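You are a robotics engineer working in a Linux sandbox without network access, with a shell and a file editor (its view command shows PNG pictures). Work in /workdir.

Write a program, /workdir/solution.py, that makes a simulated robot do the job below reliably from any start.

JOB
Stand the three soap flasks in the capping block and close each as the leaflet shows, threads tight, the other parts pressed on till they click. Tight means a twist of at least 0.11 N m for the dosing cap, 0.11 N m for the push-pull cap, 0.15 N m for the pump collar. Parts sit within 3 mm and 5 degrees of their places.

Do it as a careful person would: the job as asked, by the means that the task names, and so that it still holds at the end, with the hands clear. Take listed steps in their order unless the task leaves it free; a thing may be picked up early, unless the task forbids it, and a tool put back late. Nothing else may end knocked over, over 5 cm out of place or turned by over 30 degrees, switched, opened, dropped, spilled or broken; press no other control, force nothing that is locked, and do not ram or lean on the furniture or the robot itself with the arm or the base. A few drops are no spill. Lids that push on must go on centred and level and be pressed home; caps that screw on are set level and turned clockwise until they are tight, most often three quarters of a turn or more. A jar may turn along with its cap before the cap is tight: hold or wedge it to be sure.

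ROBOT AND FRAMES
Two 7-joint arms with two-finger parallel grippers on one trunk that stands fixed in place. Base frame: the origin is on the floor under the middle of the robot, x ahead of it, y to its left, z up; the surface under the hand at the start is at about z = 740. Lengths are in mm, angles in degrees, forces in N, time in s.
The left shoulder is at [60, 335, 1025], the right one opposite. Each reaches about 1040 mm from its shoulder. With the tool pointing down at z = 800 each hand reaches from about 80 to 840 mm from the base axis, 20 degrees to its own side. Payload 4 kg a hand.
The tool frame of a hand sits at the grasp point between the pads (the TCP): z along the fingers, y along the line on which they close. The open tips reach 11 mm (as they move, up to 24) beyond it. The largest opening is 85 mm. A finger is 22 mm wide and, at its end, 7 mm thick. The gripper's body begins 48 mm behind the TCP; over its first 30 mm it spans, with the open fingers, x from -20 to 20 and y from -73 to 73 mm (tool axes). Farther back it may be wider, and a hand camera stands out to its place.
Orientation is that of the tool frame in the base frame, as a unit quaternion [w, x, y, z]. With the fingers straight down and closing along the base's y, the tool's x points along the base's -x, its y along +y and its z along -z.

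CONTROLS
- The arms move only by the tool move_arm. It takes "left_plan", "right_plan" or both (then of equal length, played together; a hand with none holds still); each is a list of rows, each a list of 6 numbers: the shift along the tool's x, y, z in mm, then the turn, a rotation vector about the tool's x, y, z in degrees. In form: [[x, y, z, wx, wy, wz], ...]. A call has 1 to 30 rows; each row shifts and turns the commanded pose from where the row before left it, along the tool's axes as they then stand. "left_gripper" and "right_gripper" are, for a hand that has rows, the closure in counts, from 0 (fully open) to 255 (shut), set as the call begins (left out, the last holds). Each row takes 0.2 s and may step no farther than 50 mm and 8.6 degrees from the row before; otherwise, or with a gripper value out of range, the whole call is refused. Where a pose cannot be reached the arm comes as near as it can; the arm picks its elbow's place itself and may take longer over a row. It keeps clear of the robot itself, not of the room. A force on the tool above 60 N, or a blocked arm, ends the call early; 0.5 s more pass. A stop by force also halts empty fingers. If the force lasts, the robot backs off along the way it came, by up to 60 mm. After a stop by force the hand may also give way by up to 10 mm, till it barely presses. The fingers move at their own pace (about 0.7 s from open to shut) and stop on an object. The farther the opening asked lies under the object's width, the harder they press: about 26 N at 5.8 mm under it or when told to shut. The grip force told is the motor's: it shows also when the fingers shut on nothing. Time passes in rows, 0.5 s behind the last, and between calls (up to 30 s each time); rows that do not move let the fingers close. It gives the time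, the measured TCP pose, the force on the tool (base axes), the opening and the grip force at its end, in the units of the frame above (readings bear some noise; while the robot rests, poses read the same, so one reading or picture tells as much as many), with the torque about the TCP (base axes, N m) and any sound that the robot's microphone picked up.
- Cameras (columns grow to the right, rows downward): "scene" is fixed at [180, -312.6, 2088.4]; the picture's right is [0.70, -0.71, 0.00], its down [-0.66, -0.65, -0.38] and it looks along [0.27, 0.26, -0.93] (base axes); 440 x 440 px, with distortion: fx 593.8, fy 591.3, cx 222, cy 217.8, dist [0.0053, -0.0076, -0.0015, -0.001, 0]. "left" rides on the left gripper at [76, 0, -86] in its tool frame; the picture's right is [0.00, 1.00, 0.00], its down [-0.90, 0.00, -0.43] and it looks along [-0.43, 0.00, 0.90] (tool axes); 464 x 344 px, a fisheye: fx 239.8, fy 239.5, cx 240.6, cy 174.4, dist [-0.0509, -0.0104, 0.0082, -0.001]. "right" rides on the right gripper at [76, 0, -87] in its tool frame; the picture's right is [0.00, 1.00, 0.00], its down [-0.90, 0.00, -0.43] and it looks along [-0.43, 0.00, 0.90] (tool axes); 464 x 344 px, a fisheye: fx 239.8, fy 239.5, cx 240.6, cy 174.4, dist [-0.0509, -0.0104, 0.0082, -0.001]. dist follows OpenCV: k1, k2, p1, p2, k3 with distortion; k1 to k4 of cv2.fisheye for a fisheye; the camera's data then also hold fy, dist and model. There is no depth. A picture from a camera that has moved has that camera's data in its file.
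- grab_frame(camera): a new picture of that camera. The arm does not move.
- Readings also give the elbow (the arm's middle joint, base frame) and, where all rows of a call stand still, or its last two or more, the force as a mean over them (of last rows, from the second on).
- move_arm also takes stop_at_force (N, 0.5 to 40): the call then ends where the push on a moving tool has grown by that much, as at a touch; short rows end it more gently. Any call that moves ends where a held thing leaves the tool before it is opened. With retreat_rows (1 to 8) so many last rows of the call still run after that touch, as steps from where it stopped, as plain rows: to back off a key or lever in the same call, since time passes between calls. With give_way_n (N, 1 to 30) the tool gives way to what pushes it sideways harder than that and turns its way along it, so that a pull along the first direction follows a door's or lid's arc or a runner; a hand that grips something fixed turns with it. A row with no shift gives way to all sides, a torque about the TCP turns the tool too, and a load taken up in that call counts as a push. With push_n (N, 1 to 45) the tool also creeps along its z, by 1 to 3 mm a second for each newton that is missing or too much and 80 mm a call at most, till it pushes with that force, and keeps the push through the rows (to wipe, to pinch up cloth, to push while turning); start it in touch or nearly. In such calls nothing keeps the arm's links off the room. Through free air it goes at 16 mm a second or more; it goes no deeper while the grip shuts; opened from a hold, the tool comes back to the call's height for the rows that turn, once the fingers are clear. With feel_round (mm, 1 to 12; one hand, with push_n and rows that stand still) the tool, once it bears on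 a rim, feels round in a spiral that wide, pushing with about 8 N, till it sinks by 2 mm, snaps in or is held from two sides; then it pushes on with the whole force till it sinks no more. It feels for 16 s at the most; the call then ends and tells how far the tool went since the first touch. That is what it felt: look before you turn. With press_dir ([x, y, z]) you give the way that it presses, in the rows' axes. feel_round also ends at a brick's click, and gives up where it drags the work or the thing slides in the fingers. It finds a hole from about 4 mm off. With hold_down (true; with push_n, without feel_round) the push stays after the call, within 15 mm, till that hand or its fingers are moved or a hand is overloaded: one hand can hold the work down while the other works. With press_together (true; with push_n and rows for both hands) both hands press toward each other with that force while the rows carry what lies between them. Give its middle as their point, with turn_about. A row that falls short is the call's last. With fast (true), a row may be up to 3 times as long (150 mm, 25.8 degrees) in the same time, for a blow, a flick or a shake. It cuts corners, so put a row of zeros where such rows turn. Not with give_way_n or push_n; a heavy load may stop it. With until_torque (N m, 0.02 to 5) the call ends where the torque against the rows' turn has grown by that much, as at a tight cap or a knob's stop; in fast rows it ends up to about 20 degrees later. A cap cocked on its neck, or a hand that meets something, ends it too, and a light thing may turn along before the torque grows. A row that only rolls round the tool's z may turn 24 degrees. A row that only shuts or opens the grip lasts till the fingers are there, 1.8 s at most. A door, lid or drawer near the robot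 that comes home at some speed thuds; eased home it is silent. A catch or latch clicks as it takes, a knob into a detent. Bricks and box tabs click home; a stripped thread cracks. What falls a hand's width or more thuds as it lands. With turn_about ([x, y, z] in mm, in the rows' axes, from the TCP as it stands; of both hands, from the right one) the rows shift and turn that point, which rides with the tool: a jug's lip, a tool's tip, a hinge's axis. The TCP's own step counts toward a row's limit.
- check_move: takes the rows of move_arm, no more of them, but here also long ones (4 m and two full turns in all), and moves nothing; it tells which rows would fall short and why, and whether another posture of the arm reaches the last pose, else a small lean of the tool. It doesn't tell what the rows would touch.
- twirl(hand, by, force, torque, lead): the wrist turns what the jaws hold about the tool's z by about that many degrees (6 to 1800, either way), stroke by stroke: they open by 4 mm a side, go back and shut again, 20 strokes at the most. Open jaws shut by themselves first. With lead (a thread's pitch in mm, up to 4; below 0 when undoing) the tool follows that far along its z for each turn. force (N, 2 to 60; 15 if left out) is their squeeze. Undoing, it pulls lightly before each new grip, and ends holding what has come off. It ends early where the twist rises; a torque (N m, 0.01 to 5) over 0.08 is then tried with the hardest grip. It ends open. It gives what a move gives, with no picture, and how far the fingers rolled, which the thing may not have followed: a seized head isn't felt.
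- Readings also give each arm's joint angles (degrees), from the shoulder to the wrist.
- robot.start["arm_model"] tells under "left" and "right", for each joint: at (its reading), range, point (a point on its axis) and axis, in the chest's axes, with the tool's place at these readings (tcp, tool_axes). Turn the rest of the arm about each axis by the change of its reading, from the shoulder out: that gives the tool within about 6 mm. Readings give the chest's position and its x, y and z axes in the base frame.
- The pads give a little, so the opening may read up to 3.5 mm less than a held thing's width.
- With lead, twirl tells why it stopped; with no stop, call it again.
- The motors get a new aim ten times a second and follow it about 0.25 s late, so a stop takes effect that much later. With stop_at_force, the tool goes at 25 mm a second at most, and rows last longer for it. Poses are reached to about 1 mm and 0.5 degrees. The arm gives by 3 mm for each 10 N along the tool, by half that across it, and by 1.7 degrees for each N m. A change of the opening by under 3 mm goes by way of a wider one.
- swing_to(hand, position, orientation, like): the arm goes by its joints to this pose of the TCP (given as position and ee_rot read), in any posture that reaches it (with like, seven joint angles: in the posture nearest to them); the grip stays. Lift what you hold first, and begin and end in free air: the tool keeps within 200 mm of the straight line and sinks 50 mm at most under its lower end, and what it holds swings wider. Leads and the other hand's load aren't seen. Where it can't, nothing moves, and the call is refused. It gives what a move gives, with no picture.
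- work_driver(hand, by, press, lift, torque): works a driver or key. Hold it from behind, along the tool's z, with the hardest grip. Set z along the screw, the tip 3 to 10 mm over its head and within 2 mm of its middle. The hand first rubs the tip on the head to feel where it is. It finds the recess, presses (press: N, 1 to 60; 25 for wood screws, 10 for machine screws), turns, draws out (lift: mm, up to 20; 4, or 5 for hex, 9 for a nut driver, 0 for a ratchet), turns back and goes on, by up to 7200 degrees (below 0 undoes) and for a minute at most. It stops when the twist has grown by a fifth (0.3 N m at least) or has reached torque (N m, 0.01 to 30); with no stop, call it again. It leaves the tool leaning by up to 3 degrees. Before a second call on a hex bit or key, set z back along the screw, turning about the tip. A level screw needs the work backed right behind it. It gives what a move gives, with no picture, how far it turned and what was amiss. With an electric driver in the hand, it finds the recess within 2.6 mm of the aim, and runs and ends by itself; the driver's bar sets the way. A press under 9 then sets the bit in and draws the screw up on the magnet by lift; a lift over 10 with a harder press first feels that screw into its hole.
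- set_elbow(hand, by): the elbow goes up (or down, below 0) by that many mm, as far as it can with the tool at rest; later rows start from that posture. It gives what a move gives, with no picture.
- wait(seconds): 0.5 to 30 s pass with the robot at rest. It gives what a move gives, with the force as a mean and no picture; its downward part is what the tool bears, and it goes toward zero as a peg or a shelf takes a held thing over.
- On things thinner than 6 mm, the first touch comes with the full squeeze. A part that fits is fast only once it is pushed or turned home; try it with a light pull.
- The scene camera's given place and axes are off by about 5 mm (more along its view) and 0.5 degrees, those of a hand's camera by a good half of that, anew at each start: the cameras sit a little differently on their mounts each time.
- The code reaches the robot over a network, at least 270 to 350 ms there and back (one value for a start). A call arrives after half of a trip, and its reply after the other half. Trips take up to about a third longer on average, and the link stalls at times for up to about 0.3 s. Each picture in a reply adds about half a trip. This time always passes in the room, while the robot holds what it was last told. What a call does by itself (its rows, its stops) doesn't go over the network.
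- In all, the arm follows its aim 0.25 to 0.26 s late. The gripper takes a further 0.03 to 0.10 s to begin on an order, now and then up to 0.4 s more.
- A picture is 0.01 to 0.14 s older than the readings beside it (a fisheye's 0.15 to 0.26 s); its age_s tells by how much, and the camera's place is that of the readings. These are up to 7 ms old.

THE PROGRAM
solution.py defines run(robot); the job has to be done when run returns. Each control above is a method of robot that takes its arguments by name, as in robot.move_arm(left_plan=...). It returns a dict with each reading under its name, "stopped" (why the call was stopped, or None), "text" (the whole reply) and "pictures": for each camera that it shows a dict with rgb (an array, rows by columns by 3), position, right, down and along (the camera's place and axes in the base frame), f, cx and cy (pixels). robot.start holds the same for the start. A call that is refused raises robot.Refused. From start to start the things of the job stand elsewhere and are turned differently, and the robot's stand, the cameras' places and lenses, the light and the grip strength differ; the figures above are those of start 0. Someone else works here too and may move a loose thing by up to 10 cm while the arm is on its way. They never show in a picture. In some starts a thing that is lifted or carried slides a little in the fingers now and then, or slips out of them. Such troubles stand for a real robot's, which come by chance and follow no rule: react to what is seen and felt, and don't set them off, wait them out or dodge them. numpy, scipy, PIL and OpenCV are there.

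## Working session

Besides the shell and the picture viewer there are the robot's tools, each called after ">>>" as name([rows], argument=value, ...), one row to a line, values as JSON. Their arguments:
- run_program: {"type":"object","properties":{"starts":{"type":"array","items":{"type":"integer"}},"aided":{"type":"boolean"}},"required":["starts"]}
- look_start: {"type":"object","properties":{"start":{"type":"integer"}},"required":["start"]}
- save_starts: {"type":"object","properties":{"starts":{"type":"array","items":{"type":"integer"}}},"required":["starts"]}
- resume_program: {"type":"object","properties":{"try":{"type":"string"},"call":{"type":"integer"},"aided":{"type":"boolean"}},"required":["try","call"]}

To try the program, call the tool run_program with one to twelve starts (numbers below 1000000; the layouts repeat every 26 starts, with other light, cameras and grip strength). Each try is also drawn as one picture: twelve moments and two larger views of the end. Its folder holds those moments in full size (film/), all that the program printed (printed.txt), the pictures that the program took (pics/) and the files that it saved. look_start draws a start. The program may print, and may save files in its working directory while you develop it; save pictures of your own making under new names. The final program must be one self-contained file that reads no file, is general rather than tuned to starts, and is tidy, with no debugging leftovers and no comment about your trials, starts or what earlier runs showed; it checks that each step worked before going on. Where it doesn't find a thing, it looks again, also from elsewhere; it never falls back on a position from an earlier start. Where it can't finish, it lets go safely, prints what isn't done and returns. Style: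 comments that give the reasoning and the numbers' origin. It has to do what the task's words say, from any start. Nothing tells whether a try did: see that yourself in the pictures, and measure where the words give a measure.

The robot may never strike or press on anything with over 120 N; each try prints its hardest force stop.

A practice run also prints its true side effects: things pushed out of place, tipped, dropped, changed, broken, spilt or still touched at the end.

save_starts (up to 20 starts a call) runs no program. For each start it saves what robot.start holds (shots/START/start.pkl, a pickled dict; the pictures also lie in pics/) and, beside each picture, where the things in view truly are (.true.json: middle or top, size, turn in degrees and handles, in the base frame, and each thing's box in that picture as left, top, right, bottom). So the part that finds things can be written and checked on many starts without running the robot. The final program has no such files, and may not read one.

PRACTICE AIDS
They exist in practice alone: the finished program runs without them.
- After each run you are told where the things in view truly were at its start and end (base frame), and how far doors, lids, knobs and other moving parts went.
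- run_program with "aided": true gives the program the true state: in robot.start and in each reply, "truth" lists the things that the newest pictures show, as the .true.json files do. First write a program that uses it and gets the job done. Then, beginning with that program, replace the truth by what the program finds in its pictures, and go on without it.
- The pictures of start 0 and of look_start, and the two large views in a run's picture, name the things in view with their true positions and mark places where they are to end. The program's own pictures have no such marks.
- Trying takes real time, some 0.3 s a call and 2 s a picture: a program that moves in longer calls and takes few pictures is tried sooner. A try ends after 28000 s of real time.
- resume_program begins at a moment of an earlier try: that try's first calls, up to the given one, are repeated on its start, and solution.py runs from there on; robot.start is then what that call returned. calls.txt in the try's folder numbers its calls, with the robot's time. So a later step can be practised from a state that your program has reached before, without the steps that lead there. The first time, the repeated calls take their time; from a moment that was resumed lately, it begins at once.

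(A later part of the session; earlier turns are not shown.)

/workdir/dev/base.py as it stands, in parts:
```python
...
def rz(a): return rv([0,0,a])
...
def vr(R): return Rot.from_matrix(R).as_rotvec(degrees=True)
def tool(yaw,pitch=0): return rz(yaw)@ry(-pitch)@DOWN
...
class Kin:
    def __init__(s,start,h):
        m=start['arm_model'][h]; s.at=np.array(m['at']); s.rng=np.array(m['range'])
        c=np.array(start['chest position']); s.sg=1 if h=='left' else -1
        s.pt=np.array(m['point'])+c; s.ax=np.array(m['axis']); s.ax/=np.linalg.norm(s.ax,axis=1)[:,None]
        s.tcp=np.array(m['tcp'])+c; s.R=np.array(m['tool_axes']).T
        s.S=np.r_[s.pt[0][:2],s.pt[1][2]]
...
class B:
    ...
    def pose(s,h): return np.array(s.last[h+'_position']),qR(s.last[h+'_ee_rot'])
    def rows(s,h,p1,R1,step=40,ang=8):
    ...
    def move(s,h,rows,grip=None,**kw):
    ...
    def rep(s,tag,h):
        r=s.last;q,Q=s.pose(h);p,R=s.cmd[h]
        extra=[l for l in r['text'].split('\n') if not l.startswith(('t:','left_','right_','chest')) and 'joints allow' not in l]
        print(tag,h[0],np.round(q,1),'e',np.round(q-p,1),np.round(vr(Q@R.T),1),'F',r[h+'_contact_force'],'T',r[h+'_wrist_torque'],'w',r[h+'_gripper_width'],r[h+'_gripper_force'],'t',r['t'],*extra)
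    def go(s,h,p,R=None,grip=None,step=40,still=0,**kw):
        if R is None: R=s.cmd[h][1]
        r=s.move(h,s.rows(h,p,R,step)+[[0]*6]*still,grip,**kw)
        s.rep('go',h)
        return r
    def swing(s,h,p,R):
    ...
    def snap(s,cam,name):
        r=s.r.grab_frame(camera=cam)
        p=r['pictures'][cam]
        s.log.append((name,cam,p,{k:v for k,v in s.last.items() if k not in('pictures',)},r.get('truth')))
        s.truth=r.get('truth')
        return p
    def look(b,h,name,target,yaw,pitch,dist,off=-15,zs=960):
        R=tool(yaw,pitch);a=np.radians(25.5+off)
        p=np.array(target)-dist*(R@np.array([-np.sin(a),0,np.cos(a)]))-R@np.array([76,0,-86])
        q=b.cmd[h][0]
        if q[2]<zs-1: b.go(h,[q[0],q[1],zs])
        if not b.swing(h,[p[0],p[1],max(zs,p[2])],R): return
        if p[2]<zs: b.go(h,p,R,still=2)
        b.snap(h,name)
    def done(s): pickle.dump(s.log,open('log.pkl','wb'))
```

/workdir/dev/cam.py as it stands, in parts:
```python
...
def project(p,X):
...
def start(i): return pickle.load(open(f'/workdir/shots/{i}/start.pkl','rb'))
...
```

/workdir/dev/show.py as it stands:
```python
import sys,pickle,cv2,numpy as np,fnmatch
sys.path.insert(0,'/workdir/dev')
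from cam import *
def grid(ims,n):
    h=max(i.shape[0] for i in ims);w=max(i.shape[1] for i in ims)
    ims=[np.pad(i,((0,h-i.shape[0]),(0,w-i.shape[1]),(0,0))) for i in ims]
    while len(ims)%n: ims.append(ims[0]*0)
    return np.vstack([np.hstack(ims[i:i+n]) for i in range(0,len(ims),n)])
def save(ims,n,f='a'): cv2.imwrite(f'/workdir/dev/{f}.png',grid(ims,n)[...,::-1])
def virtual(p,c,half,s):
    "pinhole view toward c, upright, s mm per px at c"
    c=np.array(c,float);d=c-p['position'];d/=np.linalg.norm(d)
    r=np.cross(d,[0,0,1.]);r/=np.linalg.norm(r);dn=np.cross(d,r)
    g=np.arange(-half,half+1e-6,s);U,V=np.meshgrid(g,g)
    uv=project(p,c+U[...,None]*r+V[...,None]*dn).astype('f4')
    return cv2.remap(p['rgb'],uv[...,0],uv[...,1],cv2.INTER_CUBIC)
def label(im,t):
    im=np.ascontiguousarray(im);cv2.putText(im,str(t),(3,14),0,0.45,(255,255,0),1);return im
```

View /workdir/dev/a.png

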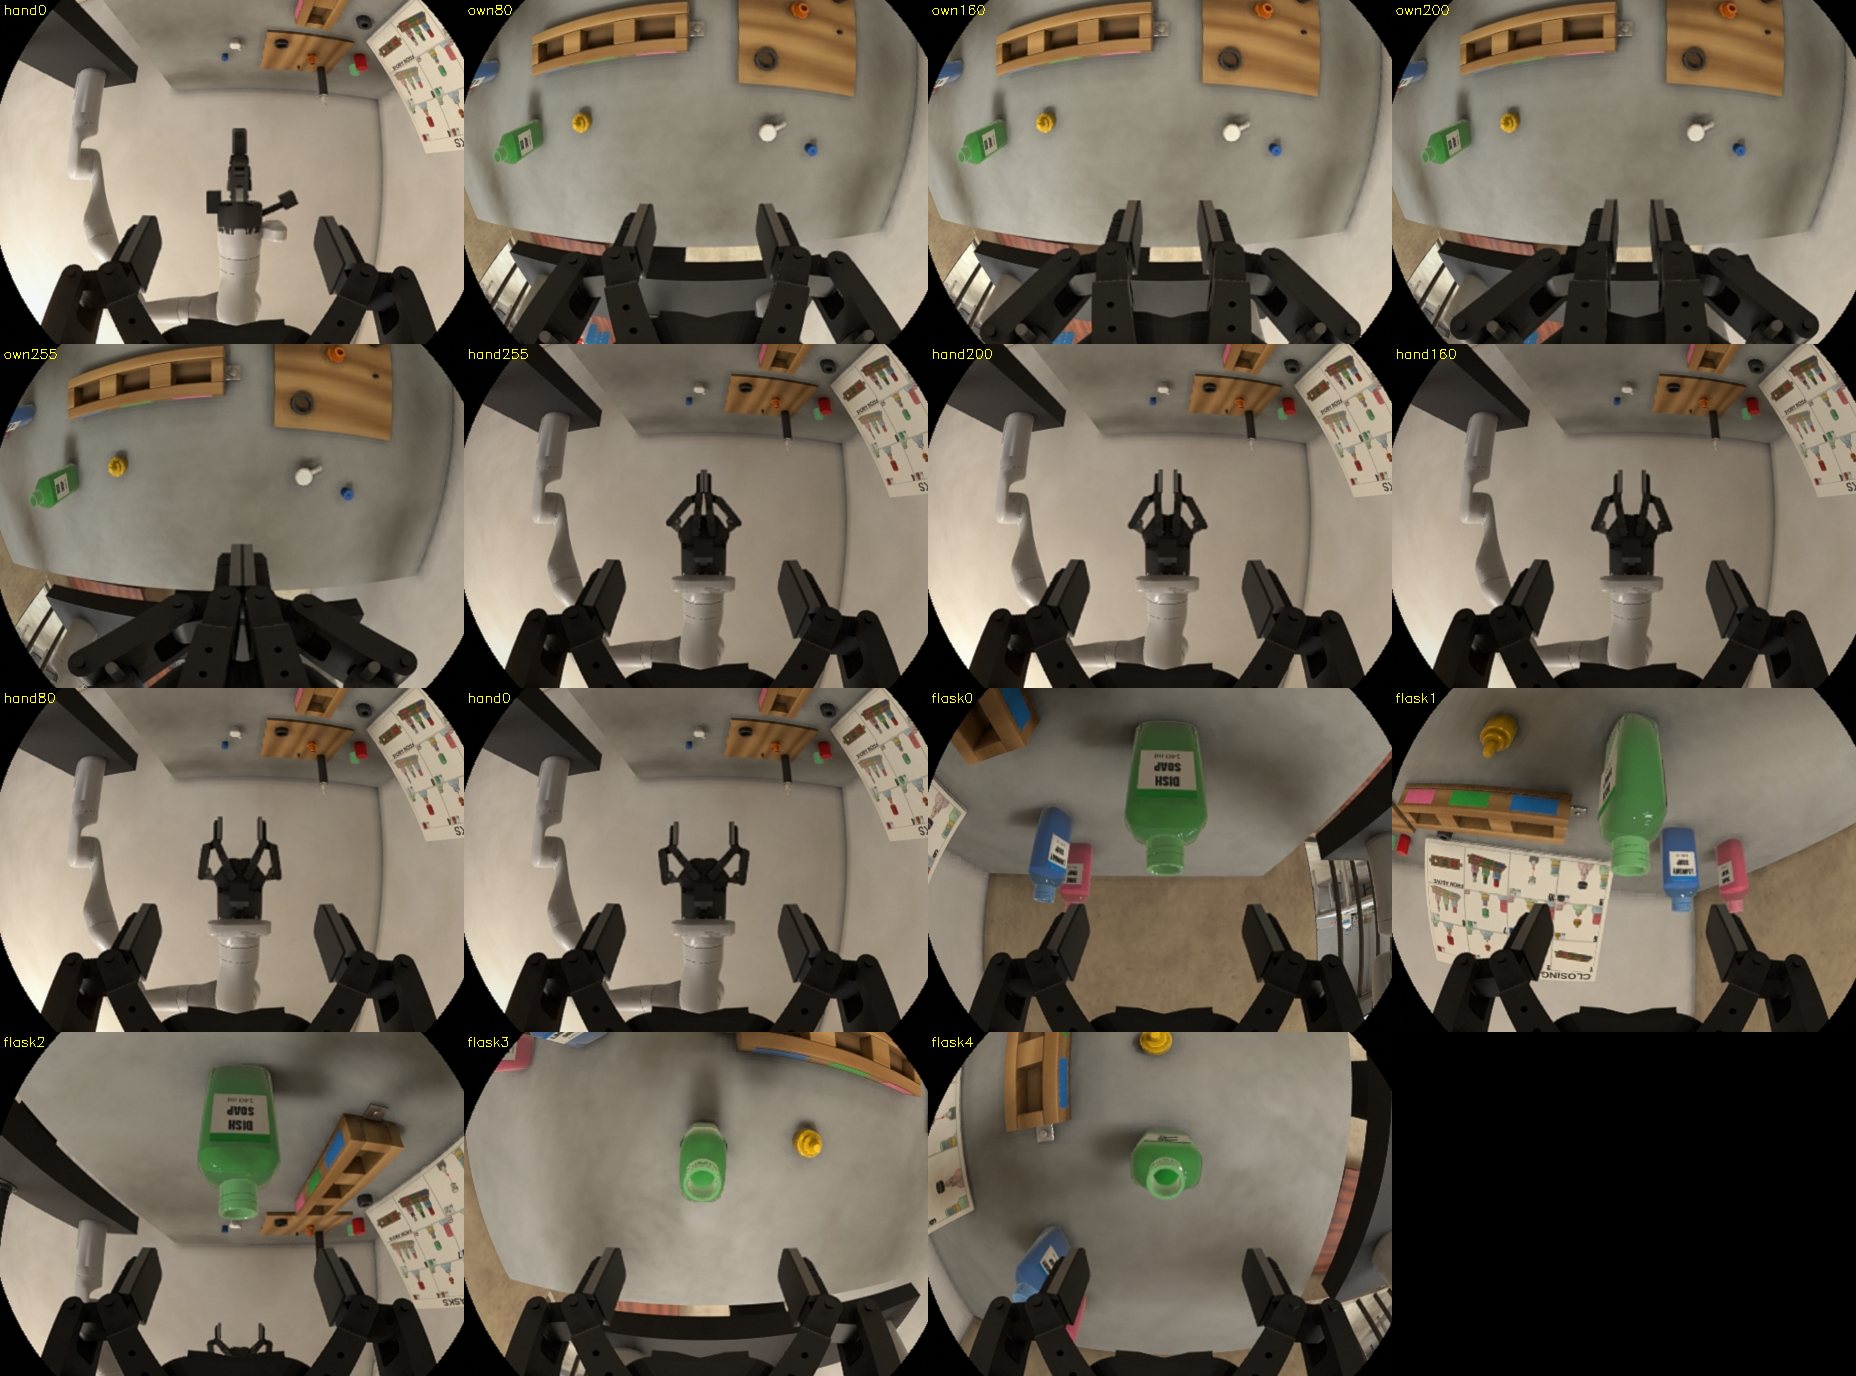

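```bash
cd /workdir; cat >> dev/show.py <<'E'
def plane(p,o,eu,ev,u0,u1,v0,v1,s,step=10):
    U,V=np.meshgrid(np.arange(u0,u1,s),np.arange(v1,v0,-s))
    uv=project(p,np.array(o,float)+U[...,None]*np.array(eu,float)+V[...,None]*np.array(ev,float)).astype('f4')
    im=cv2.remap(p['rgb'],uv[...,0],uv[...,1],cv2.INTER_CUBIC)
    im=(255*(im/255.)**0.7).astype('u1')
    ov=im.copy()
    for u in range(int(np.ceil(u0/step))*step,int(u1),step):
        cv2.line(ov,(int(round((u-u0)/s)),0),(int(round((u-u0)/s)),9999),(255,0,0) if u else (0,0,255),1); cv2.putText(im,str(u),(int((u-u0)/s)+1,im.shape[0]-3),0,0.3,(0,0,255),1)
    for v in range(int(np.ceil(v0/step))*step,int(v1),step):
        cv2.line(ov,(0,int(round((v1-v)/s))),(9999,int(round((v1-v)/s))),(255,0,0) if v else (0,0,255),1); cv2.putText(im,str(v),(1,int((v1-v)/s)-1),0,0.3,(0,0,255),1)
    return cv2.addWeighted(im,0.7,ov,0.3,0)
E
python3 - <<'E'
import sys,glob; sys.path.insert(0,'/workdir/dev')
from show import *
L=pickle.load(open(sorted(glob.glob('/workdir/runs/*'))[-1]+'/log.pkl','rb'))
ims=[]
for k in (3,9,10,12):
    n,c,p,r,t=L[k]
    ims.append(label(plane(p,r['right_position'],[1,0,0],[0,0,1],-90 if k>3 else -80,90 if k>3 else 140,-40,380,0.5,20),n+' '+str(r['right_gripper_width'])))
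cv2.imwrite('dev/a.png',np.hstack(ims)[...,::-1])
ims=[]
from base import rz
for k in (13,14,15):
    n,c,p,r,t=L[k]
    d=np.array([518,162,0])-p['position'];d[2]=0;d/=np.linalg.norm(d)
    ims.append(label(plane(p,[518,162,740],np.cross(d,[0,0,1]),[0,0,1],-35,35,-25,135,0.2,10),n))
ims.append(np.vstack([label(plane(L[k][2],[518,162,860],rz(177)[:,0],rz(177)[:,1],-35,35,-40,40,0.2,10),n) for k in (16,17)]))
save(ims,4,'b')
for n,c,p,r,t in L[4:13]: print(n,r['right_gripper_width'])
E
```

```text
own80 57.9
own160 31.9
own200 18.1
own255 0.1
hand255 0.1
hand200 18.0
hand160 31.8
hand80 58.9
hand0 85.3
```

View /workdir/dev/a.png

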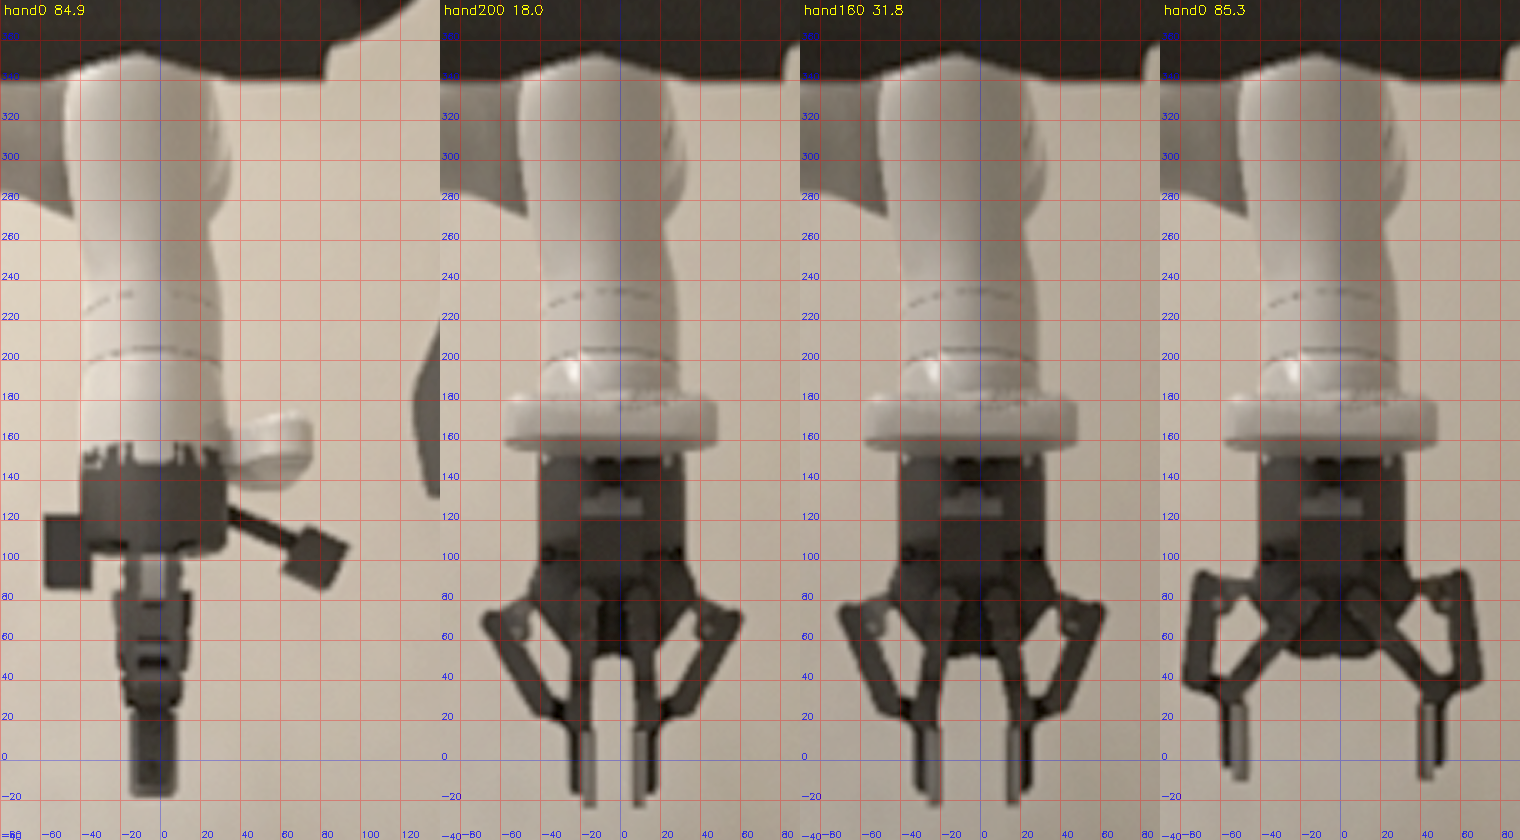

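View /workdir/dev/b.png

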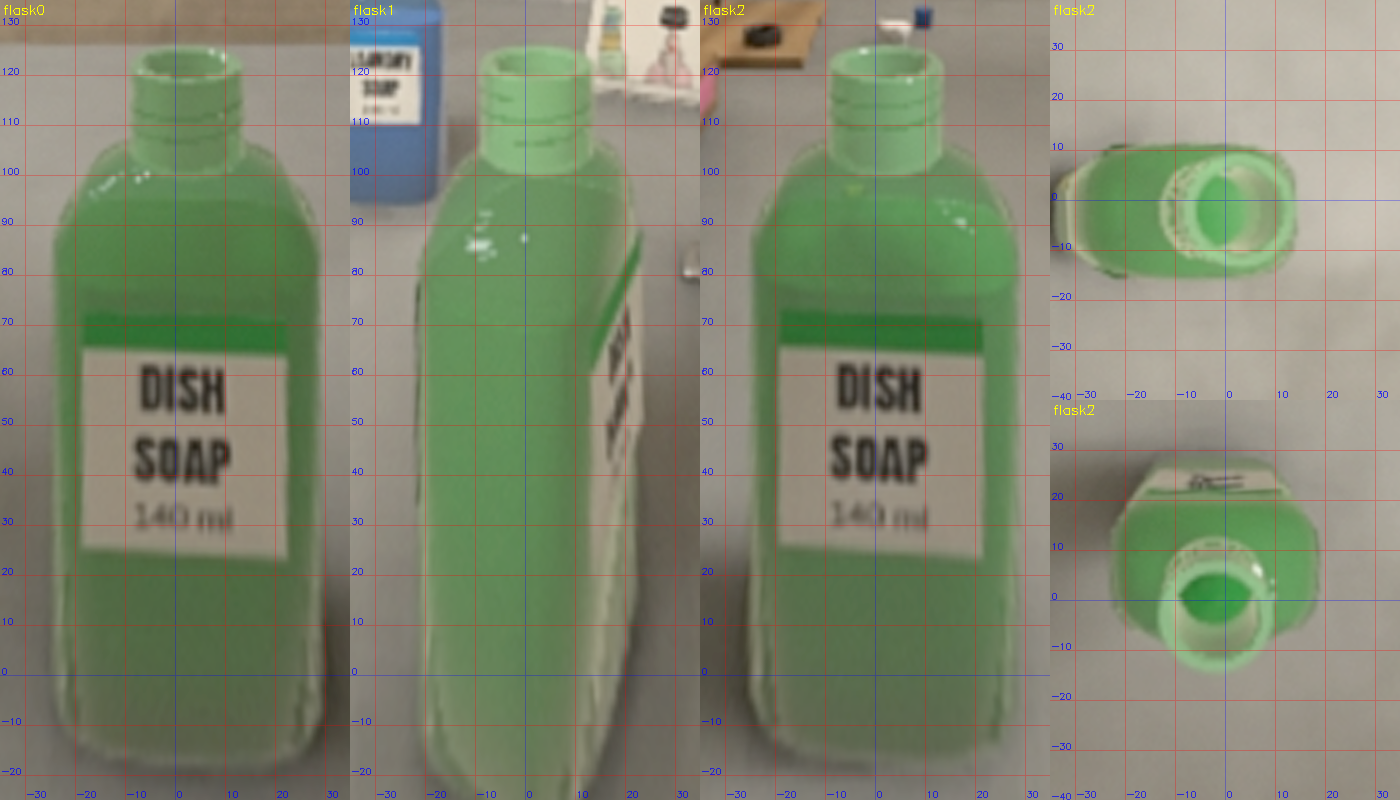

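```bash
cd /workdir; cat > dev/exp.py <<'E'
def ext(w): return float(np.interp(w,[0,18,32,45,58,72,85],[24,24,23.3,22,19.7,16.2,11]))
def cnt(w): return int(round(np.interp(w,[0,18,31.9,58.4,85],[255,200,160,80,0])))
UP=np.array([0,0,1.])
def tr(b,h,name,cam=None):
    b.snap(cam or h,name)
    T={t['name']:t for t in b.truth or []}
    t=T.get(name)
    if t: print('   TRUTH',name,t['centre'],t['yaw'],t['tilt'],t['foot_top_z'],'rel',np.round(np.array(t['centre'])-b.pose(h)[0],1))
    else: print('   TRUTH',name,'not seen')
    return t
def grasp_off(R,d,lo,hi):
    "TCP relative to the base of an upright part"
    z=R[:,2];s=np.hypot(z[0],z[1]);tip=lo+11*s
    mid=(max(lo+5*s,lo)+hi)/2
    k=max(mid-tip,0)/-z[2]
    return UP*(tip-k*z[2])+z*(k-ext(d))
def pick(b,h,base,R,d,lo,hi,name,op=14,zs=930):
    off=grasp_off(R,d,lo,hi);p=np.array(base,float)+off
    b.swing(h,[p[0],p[1],max(zs,p[2]+40)],R)
    b.go(h,p+UP*25,grip=cnt(d+op))
    b.swing(h,p,R)
    b.move(h,[[0]*6]*2,255); b.rep('shut',h)
    return off
def az(h,p): return np.degrees(np.arctan2(p[1]-(330 if h=='left' else -330),p[0]-60))
def lean(h,p,t): return tool(az(h,p)+180,-t)
def press(b,h,n,f,dz=1.5):
    for i in range(n):
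        p,R=b.cmd[h]
        b.go(h,p-UP*dz,still=2)
        if b.last[h+'_contact_force'][2]>f or 'click' in b.last['text']: break
def spin(b,h,c,ang,dz=0,step=6,**kw):
    "turn clockwise about the vertical through c"
    p,R=b.cmd[h];n=int(np.ceil(abs(ang)/step));rows=[]
    for i in range(n):
        Q=rz(-ang/n);p1=c+Q@(p-c)-UP*dz/n
        rows.append([float(v) for v in (*(R.T@(p1-p)),*vr(R.T@Q@R))]);p,R=p1,Q@R
    b.move(h,rows+[[0]*6]*2,**kw);b.rep('spin',h)
E
cat dev/base.py dev/exp.py > solution.py; cat >> solution.py <<'E'
def run(robot):
    b=B(robot)
    T={t['name']:t for t in robot.start['truth']}
    h='left'
    b.swing('right',[450,-280,1050],tool(-150))
    for n,y in (('hand soap flask',15),('dish soap flask',100),('laundry soap flask',185)):
        t=T[n];yaw=(t['yaw']-60)%180+60
        base=np.array(t['centre'])-[0,0,60]
        off=pick(b,h,base,tool(yaw),34,58,83,n,op=24)
        tr(b,h,n)
        p=b.cmd[h][0]; b.go(h,p+UP*130)
        tr(b,h,n)
        b.go(h,np.array([610,y,870])+off,tool(90))
        b.swing(h,np.array([610,y,790])+off,tool(90))
        tr(b,h,n)
        b.go(h,np.array([610,y,768])+off,step=3,stop_at_force=4)
        if n.startswith('hand'):
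            for d in ([1,0,0],[-1,0,0],[0,1,0],[0,-1,0]):
                for k in range(1,6): b.go(h,np.array([610,y,768])+off+np.array(d)*k*0.7,still=3)
                b.go(h,np.array([610,y,768])+off,still=2)
        b.go(h,np.array([610,y,735])+off,step=3,stop_at_force=5)
        tr(b,h,n)
        b.move(h,[[0]*6]*2,cnt(56))
        b.go(h,b.cmd[h][0]+UP*100)
        tr(b,h,n)
    for j,(y,p) in enumerate([(90,0),(180,0),(20,30)]): b.look(h,f'necks{j}',[610,100,860],y,p,170)
    b.swing('left',[420,400,1050],tool(150))
    b.done()
E
```

```text
(no output)
```

>>> run_program(starts=[0], aided=true)

```text
start 0: the program ran to its end; ended at 152 s after 86 calls; force stops 0; side effects: none; picture: runs/009_start0/film.png
truly, at the start (base frame, mm): laundry soap flask middle [619.0, 311.0, 800.0], turned -8.0 degrees; dish soap flask middle [510.0, 414.0, 800.0], turned -93.0 degrees; hand soap flask middle [706.0, 233.0, 800.0], turned -177.0 degrees; pump body middle [701.0, -259.0, 811.0], turned -90.0 degrees; pouring insert middle [708.0, 84.0, 753.0], turned -89.0 degrees; dosing cap middle [800.0, -216.0, 760.0], turned 60.0 degrees; push-pull cap middle [363.0, -44.0, 758.0], turned -80.0 degrees; push-pull nozzle middle [457.0, 15.0, 749.0], turned -148.0 degrees; dust cover middle [471.0, 100.0, 754.0], turned -159.0 degrees; pump collar middle [591.0, -338.0, 749.0], turned 144.0 degrees; pump head middle [559.0, -267.0, 762.0], turned -105.0 degrees; closure board middle [633.0, -197.0, 789.0], turned -90.0 degrees
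truly, at the end (base frame, mm): laundry soap flask middle [617.0, 311.0, 800.0], turned -8.0 degrees; dish soap flask middle [609.0, 100.0, 808.0], turned -90.0 degrees; hand soap flask middle [610.0, 16.0, 808.0], turned 90.0 degrees; pump body middle [701.0, -259.0, 811.0], turned -90.0 degrees; pouring insert middle [708.0, 84.0, 753.0], turned -89.0 degrees; dosing cap middle [800.0, -216.0, 760.0], turned 60.0 degrees; push-pull cap middle [363.0, -44.0, 758.0], turned -80.0 degrees; push-pull nozzle middle [457.0, 15.0, 749.0], turned -148.0 degrees; dust cover middle [471.0, 100.0, 754.0], turned -159.0 degrees; pump collar middle [591.0, -338.0, 749.0], turned 144.0 degrees; pump head middle [559.0, -267.0, 762.0], turned -105.0 degrees; closure board middle [633.0, -197.0, 789.0], turned -90.0 degrees
he measured one
go l [620.8 313.  952.6] e [0. 0. 0.] [0. 0. 0.] F [-0.1, 0.5, -0.2] T [-0.02, 0.01, -0.01] w 0.0 20.9 t 108.6 stopped in row 4 (left hand): the held thing left the tool; the commanded pose is now the measured one
   TRUTH laundry soap flask [617.0, 311.0, 800.0] -8.0 0 [740.0, 860.0] rel [  -3.8   -2.  -152.6]
go l [610.1 186.2 950.3] e [ 0.1  1.2 -0.8] [ 0.1 -0.2 -0. ] F [-0.6, 0.2, 0.5] T [0.04, 0.01, 0.02] w 0.0 21.1 t 112.1
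swing l [609.8 184.8 871.3] e [-0.2 -0.2  0.2] [0.  0.2 0. ] F [0.9, 0.4, -0.1] T [-0.01, -0.01, 0.0] w 0.0 20.7 t 113.9
   TRUTH laundry soap flask [617.0, 311.0, 800.0] -8.0 0 [740.0, 860.0] rel [  7.2 126.2 -71.3]
go l [610.3 184.6 848.9] e [ 0.3 -0.4 -0.2] [0.  0.2 0. ] F [-0.4, -0.2, -0.4] T [0.01, -0.01, 0.01] w 0.0 20.6 t 116.8
go l [610.  185.3 815.2] e [ 0.   0.3 -0.9] [0.  0.2 0. ] F [-0.7, -0.5, 0.4] T [0.02, -0.02, -0.02] w 0.0 20.4 t 119.8
   TRUTH laundry soap flask [617.0, 311.0, 800.0] -8.0 0 [740.0, 860.0] rel [  7.  125.7 -15.2]
go l [610.4 186.6 913. ] e [ 0.4  1.6 -3.1] [0. 0. 0.] F [0.2, -0.4, 0.3] T [0.03, 0.01, 0.0] w 56.4 0.0 t 123.4
   TRUTH laundry soap flask [617.0, 311.0, 800.0] -8.0 0 [740.0, 860.0] rel [   6.6  124.4 -113. ]
go l [609.6 186.1 957. ] e [-0.4  1.1 -3. ] [0. 0. 0.] F [0.1, -0.6, 0.0] T [-0.01, 0.05, 0.0] w 56.4 0.0 t 125.0
swing l [609.7 145.3 960. ] e [-0.3  0.3  0. ] [0.1 0.1 0. ] F [0.6, -0.3, 0.5] T [0.0, -0.02, 0.01] w 56.4 0.1 t 126.3
go l [609.9 144.6 941.4] e [-0.1 -0.4  0.2] [0.  0.2 0. ] F [-0.2, -0.4, 0.6] T [-0.01, -0.03, -0.03] w 56.4 0.0 t 127.7
go l [610.3 144.  959.6] e [ 0.3 -1.  -0.4] [0.  0.2 0. ] F [-0.3, -0.7, -0.8] T [0.04, 0.05, 0.01] w 56.4 0.0 t 129.2
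swing l [565.5 100.  960.3] e [ 0.5 -0.   0.3] [-0.3 -0.1 -0.3] F [0.0, -0.2, 1.0] T [-0.01, -0.02, -0.02] w 56.4 0.0 t 134.9
go l [565.8 100.1 942.8] e [0.8 0.1 1.6] [-0.2  0.  -0.3] F [0.3, 0.7, -0.5] T [0.01, 0.01, 0.01] w 56.4 0.0 t 136.3
go l [565.5  99.  961.1] e [ 0.5 -1.   1.1] [-0.1  0.   0.2] F [-0.1, 0.0, 0.3] T [0.0, 0.02, 0.01] w 56.4 0.0 t 137.8
swing l [608.7  99.8 960.1] e [0.2 0.3 0.1] [ 0.   0.1 -0.1] F [0.6, 0.0, 0.6] T [0.01, -0.01, -0.01] w 56.4 0.0 t 145.4
   posture differs [ 46.  32.  17.  89.  21.  44. 114.] [-3. -0. -4. -0.  3.  1. -2.]
go l [609.2  99.5 953.6] e [0.7 0.  0.8] [-0.1 -0.   0. ] F [0.3, 1.4, -0.2] T [-0.01, 0.02, 0.0] w 56.4 0.2 t 146.8
swing l [ 419.8  400.1 1049.5] e [-0.2  0.1 -0.5] [ 0.1 -0.3  0.1] F [0.0, -0.4, 1.0] T [-0.02, 0.0, 0.02] w 56.4 0.0 t 151.4
```

```bash
cd /workdir; cat $(ls -d runs/*|tail -1)/printed.txt | cut -c1-330 | sed 's/ T \[[^]]*\]//; s/\] \[[^]]*\] F/] F/' | head -70
```

```text
swing r [ 450.  -280.  1049.8] e [ 0.   0.  -0.2] F [0.1, -0.2, -0.6] w 85.1 0.1 t 6.5
swing l [705.7 232.8 929.9] e [-0.3 -0.2 -0.1] F [-0.6, -0.6, 0.6] w 85.3 0.1 t 15.9
go l [703.7 232.5 846.9] e [-2.3 -0.5  0.8] F [0.3, 0.0, 0.0] w 58.4 0.1 t 17.3
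swing l [706.  233.4 821.3] e [0.  0.4 0.2] F [0.0, 0.1, -0.4] w 58.4 0.0 t 18.5
shut l [705.9 233.3 821.7] e [-0.1  0.3  0.6] F [-0.4, 0.0, -0.2] w 33.8 26.3 t 20.1
   TRUTH hand soap flask [706.0, 233.0, 800.0] -177.0 0 [740.0, 860.0] rel [  0.1  -0.3 -21.7]
go l [704.4 232.1 951. ] e [-1.6 -0.9 -0.1] F [-0.2, -0.7, -1.6] w 33.8 25.5 t 22.3
   TRUTH hand soap flask [704.0, 232.0, 930.0] -177.0 0 [870.0, 990.0] rel [ -0.4  -0.1 -21. ]
go l [608.8  15.7 951.8] e [-1.2  0.7  0.7] F [-0.6, 0.7, -2.3] w 33.8 26.4 t 25.9
swing l [609.8  14.5 871.1] e [-0.2 -0.5  0. ] F [0.5, 0.4, -2.1] w 33.8 26.8 t 27.7
   TRUTH hand soap flask [610.0, 15.0, 850.0] 90.0 0 [790.0, 910.0] rel [  0.2   0.5 -21.1]
go l [609.5  15.  848.7] e [-0.5  0.  -0.4] F [0.4, 0.5, -1.4] w 33.8 25.3 t 30.5
go l [609.7  15.  849. ] e [-1.   0.  -0.1] F [-0.4, 0.1, -1.0] w 33.8 25.8 t 32.1
go l [610.4  14.4 848.5] e [-1.  -0.6 -0.6] F [0.4, -0.1, -1.5] w 33.8 25.7 t 33.8
go l [611.1  14.3 849.5] e [-1.  -0.7  0.4] F [-3.5, -0.6, -1.3] w 33.8 26.1 t 35.4
go l [611.3  14.2 849.4] e [-1.5 -0.8  0.3] F [-3.3, 0.6, 0.3] w 33.8 26.0 t 37.0
go l [611.3  14.2 849.3] e [-2.2 -0.8  0.2] F [-3.8, -1.3, -0.8] w 33.8 25.8 t 38.6
go l [610.   14.4 848.1] e [ 0.  -0.6 -1. ] F [0.3, -0.1, -1.8] w 33.8 25.6 t 40.0
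go l [609.5  15.  848.7] e [ 0.2  0.  -0.4] F [1.2, 0.4, -1.9] w 33.8 25.9 t 41.6
go l [608.8  14.5 847.8] e [ 0.2 -0.5 -1.3] F [1.1, 0.2, -2.2] w 33.8 26.3 t 43.2
go l [608.2  14.6 848.6] e [ 0.3 -0.4 -0.5] F [3.1, -0.7, -2.0] w 33.8 26.0 t 44.8
go l [608.2  14.5 848.9] e [ 1.  -0.5 -0.2] F [3.9, -0.1, -2.5] w 33.8 25.9 t 46.4
go l [608.4  14.6 849. ] e [ 1.9 -0.4 -0.1] F [3.5, 0.3, -1.7] w 33.8 25.2 t 48.0
go l [609.7  14.5 849.4] e [-0.3 -0.5  0.3] F [0.3, -0.1, -1.6] w 33.8 26.3 t 49.4
go l [609.2  15.6 849.3] e [-0.8 -0.1  0.2] F [0.0, -0.1, -0.9] w 33.8 25.8 t 51.0
go l [609.2  15.6 849.3] e [-0.8 -0.8  0.2] F [0.7, 0.9, -1.9] w 33.8 26.4 t 52.6
go l [609.   15.9 849.1] e [-1.  -1.2  0. ] F [1.7, -1.1, -2.2] w 33.8 26.0 t 54.2
go l [609.4  16.1 848.5] e [-0.6 -1.7 -0.6] F [-1.0, -2.1, -2.1] w 33.8 25.3 t 55.8
go l [609.4  16.8 849. ] e [-0.6 -1.7 -0.1] F [-0.5, -2.4, -1.9] w 33.8 25.1 t 57.4
go l [610.1  15.1 848.1] e [ 0.1  0.1 -1. ] F [0.5, 1.3, -2.0] w 33.8 26.3 t 58.8
go l [610.   14.7 848.3] e [ 0.   0.4 -0.8] F [1.2, 2.4, -2.1] w 33.8 25.4 t 60.4
go l [610.1  13.4 848.8] e [ 0.1 -0.2 -0.3] F [0.3, 0.9, -1.2] w 33.8 26.1 t 62.0
go l [610.   12.6 848.4] e [ 0.  -0.3 -0.7] F [-0.3, 2.8, -0.9] w 33.8 25.4 t 63.6
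go l [609.9  12.5 848.4] e [-0.1  0.3 -0.7] F [-0.3, 2.1, -0.9] w 33.8 25.5 t 65.2
go l [609.8  11.5 848.9] e [-0.2  0.  -0.2] F [0.5, 3.4, -1.6] w 33.8 25.7 t 66.8
go l [609.9  13.9 849.4] e [-0.1 -1.1  0.3] F [-0.2, -1.0, -2.1] w 33.8 25.4 t 68.2
STOP stopped in row 9 (left hand): the force on the tool changed by as much as was asked; the commanded pose now lies on the row's line, as far along as the tool got
go l [610.1  15.4 829.6] e [0. 0. 0.] F [-0.8, -0.2, 0.1] w 33.8 25.5 t 70.8 stopped in row 9 (left hand): the force on the tool changed by as much as was asked; the commanded pose now lies on the row's line, as far along as the tool got
   TRUTH hand soap flask [610.0, 16.0, 808.0] 90.0 0 [748.0, 868.0] rel [ -0.1   0.6 -21.6]
go l [608.9  16.6 927.1] e [-1.2  1.2 -2.5] F [0.0, 0.4, -0.7] w 56.3 0.0 t 74.1
   TRUTH hand soap flask [610.0, 16.0, 808.0] 90.0 0 [748.0, 868.0] rel [   1.1   -0.6 -119.1]
swing l [509.8 414.5 930.1] e [-0.2  0.5  0.1] F [0.7, -0.2, 0.1] w 56.8 0.2 t 77.9
go l [508.9 414.4 846.3] e [-1.1  0.4  0.2] F [-0.2, 0.3, 0.5] w 58.6 0.0 t 79.3
swing l [510.1 414.1 821.1] e [0.1 0.1 0. ] F [0.5, -0.4, 1.1] w 58.6 0.1 t 80.5
shut l [510.1 414.1 821. ] e [ 0.1  0.1 -0.1] F [0.6, 0.3, -0.5] w 34.1 25.3 t 82.1
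   TRUTH dish soap flask [510.0, 415.0, 800.0] -93.0 0 [740.0, 860.0] rel [ -0.1   0.9 -21. ]
go l [509.8 414.2 951.7] e [-0.2  0.2  0.6] F [0.1, 0.1, -1.9] w 34.1 25.4 t 84.1
   TRUTH dish soap flask [510.0, 414.0, 931.0] -93.0 0 [871.0, 991.0] rel [  0.2  -0.2 -20.7]
go l [607.9  99.6 950.1] e [-2.1 -0.4 -1. ] F [-0.5, 0.6, -1.6] w 34.1 26.3 t 87.1
swing l [610.2  99.7 871. ] e [ 0.2 -0.3 -0.1] F [-0.4, 0.0, -1.2] w 34.1 26.0 t 88.7
   TRUTH dish soap flask [610.0, 100.0, 850.0] -90.0 0 [790.0, 910.0] rel [ -0.2   0.3 -21. ]
go l [608.9  99.9 848.2] e [-1.1 -0.1 -0.9] F [1.0, -0.3, -2.1] w 34.1 26.2 t 91.6
STOP stopped in row 9 (left hand): the force on the tool changed by as much as was asked; the commanded pose now lies on the row's line, as far along as the tool got
go l [609.3 100.  829. ] e [0. 0. 0.] F [0.0, 0.9, 0.9] w 34.1 25.8 t 94.2 stopped in row 9 (left hand): the force on the tool changed by as much as was asked; the commanded pose now lies on the row's line, as far along as the tool got
   TRUTH dish soap flask [609.0, 100.0, 808.0] -90.0 0 [748.0, 868.0] rel [ -0.3   0.  -21. ]
go l [608.2 100.9 929.8] e [-1.1  0.9  0.8] F [-0.7, 1.0, -0.8] w 56.6 0.0 t 97.5
   TRUTH dish soap flask [609.0, 100.0, 808.0] -90.0 0 [748.0, 868.0] rel [   0.8   -0.9 -121.8]
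swing l [619.2 311.2 930.5] e [0.2 0.2 0.5] F [-0.7, -0.1, -0.3] w 57.0 0.2 t 101.9
go l [619.2 309.1 847.9] e [ 0.2 -1.9  1.8] F [-0.1, -0.8, 1.2] w 58.4 0.1 t 103.3
swing l [619.  310.9 820.6] e [ 0.  -0.1 -0.5] F [1.0, 0.2, -0.4] w 58.4 0.0 t 104.5
shut l [619.  310.8 820.7] e [ 0.  -0.2 -0.4] F [-0.1, 0.5, -0.4] w 33.7 25.7 t 106.1
   TRUTH laundry soap flask [619.0, 311.0, 800.0] -8.0 0 [740.0, 860.0] rel [  0.    0.2 -20.7]
STOP stopped in row 4 (left hand): the held thing left the tool; the commanded pose is now the measured one
go l [620.8 313.  952.6] e [0. 0. 0.] F [-0.1, 0.5, -0.2] w 0.0 20.9 t 108.6 stopped in row 4 (left hand): the held thing left the tool; the commanded pose is now the measured one
   TRUTH laundry soap flask [617.0, 311.0, 800.0] -8.0 0 [740.0, 860.0] rel [  -3.8   -2.  -152.6]
go l [610.1 186.2 950.3] e [ 0.1  1.2 -0.8] F [-0.6, 0.2, 0.5] w 0.0 21.1 t 112.1
swing l [609.8 184.8 871.3] e [-0.2 -0.2  0.2] F [0.9, 0.4, -0.1] w 0.0 20.7 t 113.9
   TRUTH laundry soap flask [617.0, 311.0, 800.0] -8.0 0 [740.0, 860.0] rel [  7.2 126.2 -71.3]
go l [610.3 184.6 848.9] e [ 0.3 -0.4 -0.2] F [-0.4, -0.2, -0.4] w 0.0 20.6 t 116.8
go l [610.  185.3 815.2] e [ 0.   0.3 -0.9] F [-0.7, -0.5, 0.4] w 0.0 20.4 t 119.8
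```

```bash
cd /workdir; python3 - <<'E'
import pickle
s=pickle.load(open('shots/0/start.pkl','rb'))
open('dev/model.py','w').write('MODEL='+repr(s['arm_model'])+'\n')
t=open('dev/base.py').read().replace("m=start['arm_model'][h]","m=start.get('arm_model',MODEL)[h]")
open('dev/base.py','w').write(t)
E
cat dev/model.py dev/base.py dev/exp.py > solution.py; cat >> solution.py <<'E'
def run(robot):
    b=B(robot)
    h='left'
    n='laundry soap flask';y=185
    off=pick(b,h,np.array([617,311,740.]),tool(172),34,58,83,n,op=24,zs=960)
    p=b.cmd[h][0]; b.go(h,p+UP*130)
    b.go(h,np.array([610,y,870])+off,tool(90))
    b.swing(h,np.array([610,y,790])+off,tool(90))
    b.go(h,np.array([610,y,735])+off,step=3,stop_at_force=5)
    b.move(h,[[0]*6]*2,cnt(56))
    b.go(h,b.cmd[h][0]+UP*130)
    b.swing('left',[420,400,1050],tool(150))
    t=tr(b,'left',n)
    h='right'
    # insert
    n='pouring insert';neck=np.array([610,185,868.])
    R=lean(h,neck,25)
    off=pick(b,h,[708,84,740],R,15.5,11.5,27,n,zs=960)
    tr(b,h,n)
    b.go(h,b.cmd[h][0]+UP*170)
    b.swing(h,neck+UP*15+off,R); b.swing(h,neck+UP*3+off,R)
    tr(b,h,n)
    press(b,h,16,40)
    tr(b,h,n)
    b.move(h,[[0]*6]*2,cnt(30)); b.go(h,b.cmd[h][0]+UP*50)
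    tr(b,h,n)
    # push-pull cap
    n='push-pull cap';neck=np.array([609.3,100,868.])
    R=tool(-150)
    off=pick(b,h,[363,-44,740],R,31,2,17,n,zs=960)
    tr(b,h,n)
    b.go(h,b.cmd[h][0]+UP*160)
    b.swing(h,neck+UP*20+off,R); b.swing(h,neck+UP*3+off,R)
    tr(b,h,n)
    press(b,h,14,5,1)
    tr(b,h,n)
    for i in range(8):
        b.last=robot.twirl(hand=h,by=180,force=15,torque=0.2,lead=3); b.cmd[h]=b.pose(h); b.rep('twirl',h)
        tr(b,h,n)
        if 'twist' in b.last['text']: break
    b.done()
E
```

```text
(no output)
```

>>> resume_program(try="009_start0", call=86, aided=true)

```text
start 0: the program ran to its end; ended at 318 s after 73 calls; force stops 0; side effects: none; picture: runs/010_start0/film.png
truly, at the start (base frame, mm): laundry soap flask middle [619.0, 311.0, 800.0], turned -8.0 degrees; dish soap flask middle [510.0, 414.0, 800.0], turned -93.0 degrees; hand soap flask middle [706.0, 233.0, 800.0], turned -177.0 degrees; pump body middle [701.0, -259.0, 811.0], turned -90.0 degrees; pouring insert middle [708.0, 84.0, 753.0], turned -89.0 degrees; dosing cap middle [800.0, -216.0, 760.0], turned 60.0 degrees; push-pull cap middle [363.0, -44.0, 758.0], turned -80.0 degrees; push-pull nozzle middle [457.0, 15.0, 749.0], turned -148.0 degrees; dust cover middle [471.0, 100.0, 754.0], turned -159.0 degrees; pump collar middle [591.0, -338.0, 749.0], turned 144.0 degrees; pump head middle [559.0, -267.0, 762.0], turned -105.0 degrees; closure board middle [633.0, -197.0, 789.0], turned -90.0 degrees
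truly, at the end (base frame, mm): laundry soap flask middle [609.0, 211.0, 803.0], turned -90.0 degrees; dish soap flask middle [610.0, 100.0, 808.0], turned -92.0 degrees; hand soap flask middle [611.0, 16.0, 808.0], turned 90.0 degrees; pump body middle [701.0, -259.0, 811.0], turned -90.0 degrees; pouring insert middle [741.0, 255.0, 751.0], turned 180.0 degrees; dosing cap middle [800.0, -216.0, 760.0], turned 60.0 degrees; push-pull cap middle [610.0, 100.0, 871.0], turned 98.0 degrees; push-pull nozzle middle [457.0, 15.0, 749.0], turned -148.0 degrees; dust cover middle [471.0, 100.0, 754.0], turned -159.0 degrees; pump collar middle [591.0, -338.0, 749.0], turned 144.0 degrees; pump head middle [559.0, -267.0, 762.0], turned -105.0 degrees; closure leaflet middle [870.0, 46.0, 873.0], turned -92.0 degrees; closure board middle [633.0, -197.0, 789.0], turned -90.0 degrees
 [-0.3  0.1  0.1] F [-0.8, 0.4, 0.1] T [0.0, 0.0, -0.03] w 30.2 25.4 t 229.6
go r [609.5  99.5 892.3] e [ 0.2 -0.5 -0.1] [-0.3  0.1  0.1] F [-0.1, 0.3, 0.5] T [0.02, 0.0, 0.03] w 30.2 25.9 t 231.0
go r [609.5  99.5 892.3] e [ 0.2 -0.5  0.9] [-0.3  0.1  0.1] F [0.8, -1.0, 0.7] T [-0.01, 0.01, 0.0] w 30.2 26.1 t 232.4
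go r [608.9 100.1 891.3] e [-0.4  0.1  0.9] [-0.3  0.1  0.1] F [-0.2, 0.0, -0.2] T [0.01, -0.01, 0.04] w 30.2 26.3 t 233.8
go r [608.9 100.4 890.1] e [-0.4  0.4  0.8] [-0.3  0.1  0.1] F [0.3, 0.5, 0.6] T [0.02, 0.04, 0.0] w 30.2 25.5 t 235.2
go r [608.2  99.7 889.7] e [-1.1 -0.3  1.4] [-0.2 -0.1  0.1] F [0.6, 0.1, -0.3] T [-0.02, -0.05, -0.02] w 30.2 26.4 t 236.6
go r [608.1  99.7 888.3] e [-1.2 -0.3  0.9] [-0.3  0.1  0.1] F [0.0, -0.3, 0.1] T [-0.03, 0.02, 0.03] w 30.2 25.6 t 238.0
go r [608.7 100.2 886.5] e [-0.6  0.2  0.1] [-0.3  0.1  0.1] F [0.2, 1.0, 0.7] T [0.01, -0.02, 0.01] w 30.2 25.4 t 239.4
go r [608.8 100.4 885.7] e [-0.5  0.4  0.4] [-0.3  0.1  0.1] F [-0.4, -0.1, 0.7] T [0.02, -0.02, -0.02] w 30.2 25.5 t 240.8
go r [609.6  99.9 884.5] e [ 0.3 -0.1  0.1] [-0.1  0.1  0.1] F [-0.3, 0.6, -0.8] T [0.06, 0.03, 0.0] w 30.2 26.3 t 242.2
go r [609.5  99.9 884.4] e [ 0.2 -0.1  1. ] [-0.1  0.1  0.1] F [-0.9, 0.4, 2.2] T [0.03, 0.04, -0.05] w 30.2 25.6 t 243.6
go r [609.2  99.7 884.4] e [-0.1 -0.3  2. ] [-0.1 -0.   0.1] F [0.6, 0.5, 4.5] T [0.0, -0.01, 0.0] w 30.2 26.3 t 245.0
   TRUTH push-pull cap [609.0, 100.0, 877.0] -80.0 0 [859.0, 895.0] rel [-0.2  0.3 -7.4]
twirl r [609.   99.3 883.3] e [0. 0. 0.] [0. 0. 0.] F [0.3, -0.5, -0.1] T [-0.03, 0.0, 0.02] w 44.5 0.1 t 264.8 fingers rolled: 180.0 strokes: 3
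   TRUTH push-pull cap [610.0, 100.0, 875.0] 100.0 0 [857.0, 893.0] rel [ 1.   0.7 -8.3]
twirl r [609.3  98.8 881.6] e [0. 0. 0.] [0. 0. 0.] F [1.0, -0.3, -0.5] T [0.03, -0.02, 0.0] w 44.5 0.0 t 284.8 fingers rolled: 180.0 strokes: 3
   TRUTH push-pull cap [610.0, 100.0, 873.0] -79.0 0 [855.0, 891.0] rel [ 0.7  1.2 -8.6]
twirl r [609.5  97.9 880.6] e [0. 0. 0.] [0. 0. 0.] F [-0.4, -0.1, -0.5] T [-0.05, 0.0, -0.06] w 44.5 0.2 t 304.8 fingers rolled: 180.0 strokes: 3
   TRUTH push-pull cap [610.0, 100.0, 871.0] 102.0 0 [853.0, 889.0] rel [ 0.5  2.1 -9.6]
twirl r [609.1  98.  880.5] e [0. 0. 0.] [0. 0. 0.] F [0.0, -0.6, -0.3] T [0.02, -0.01, -0.03] w 45.4 0.0 t 317.6 fingers rolled: 2.0 strokes: 2 stopped: the twist at the wrist rose to the torque asked for
   TRUTH push-pull cap [610.0, 100.0, 871.0] 98.0 0 [853.0, 889.0] rel [ 0.9  2.  -9.5]
```

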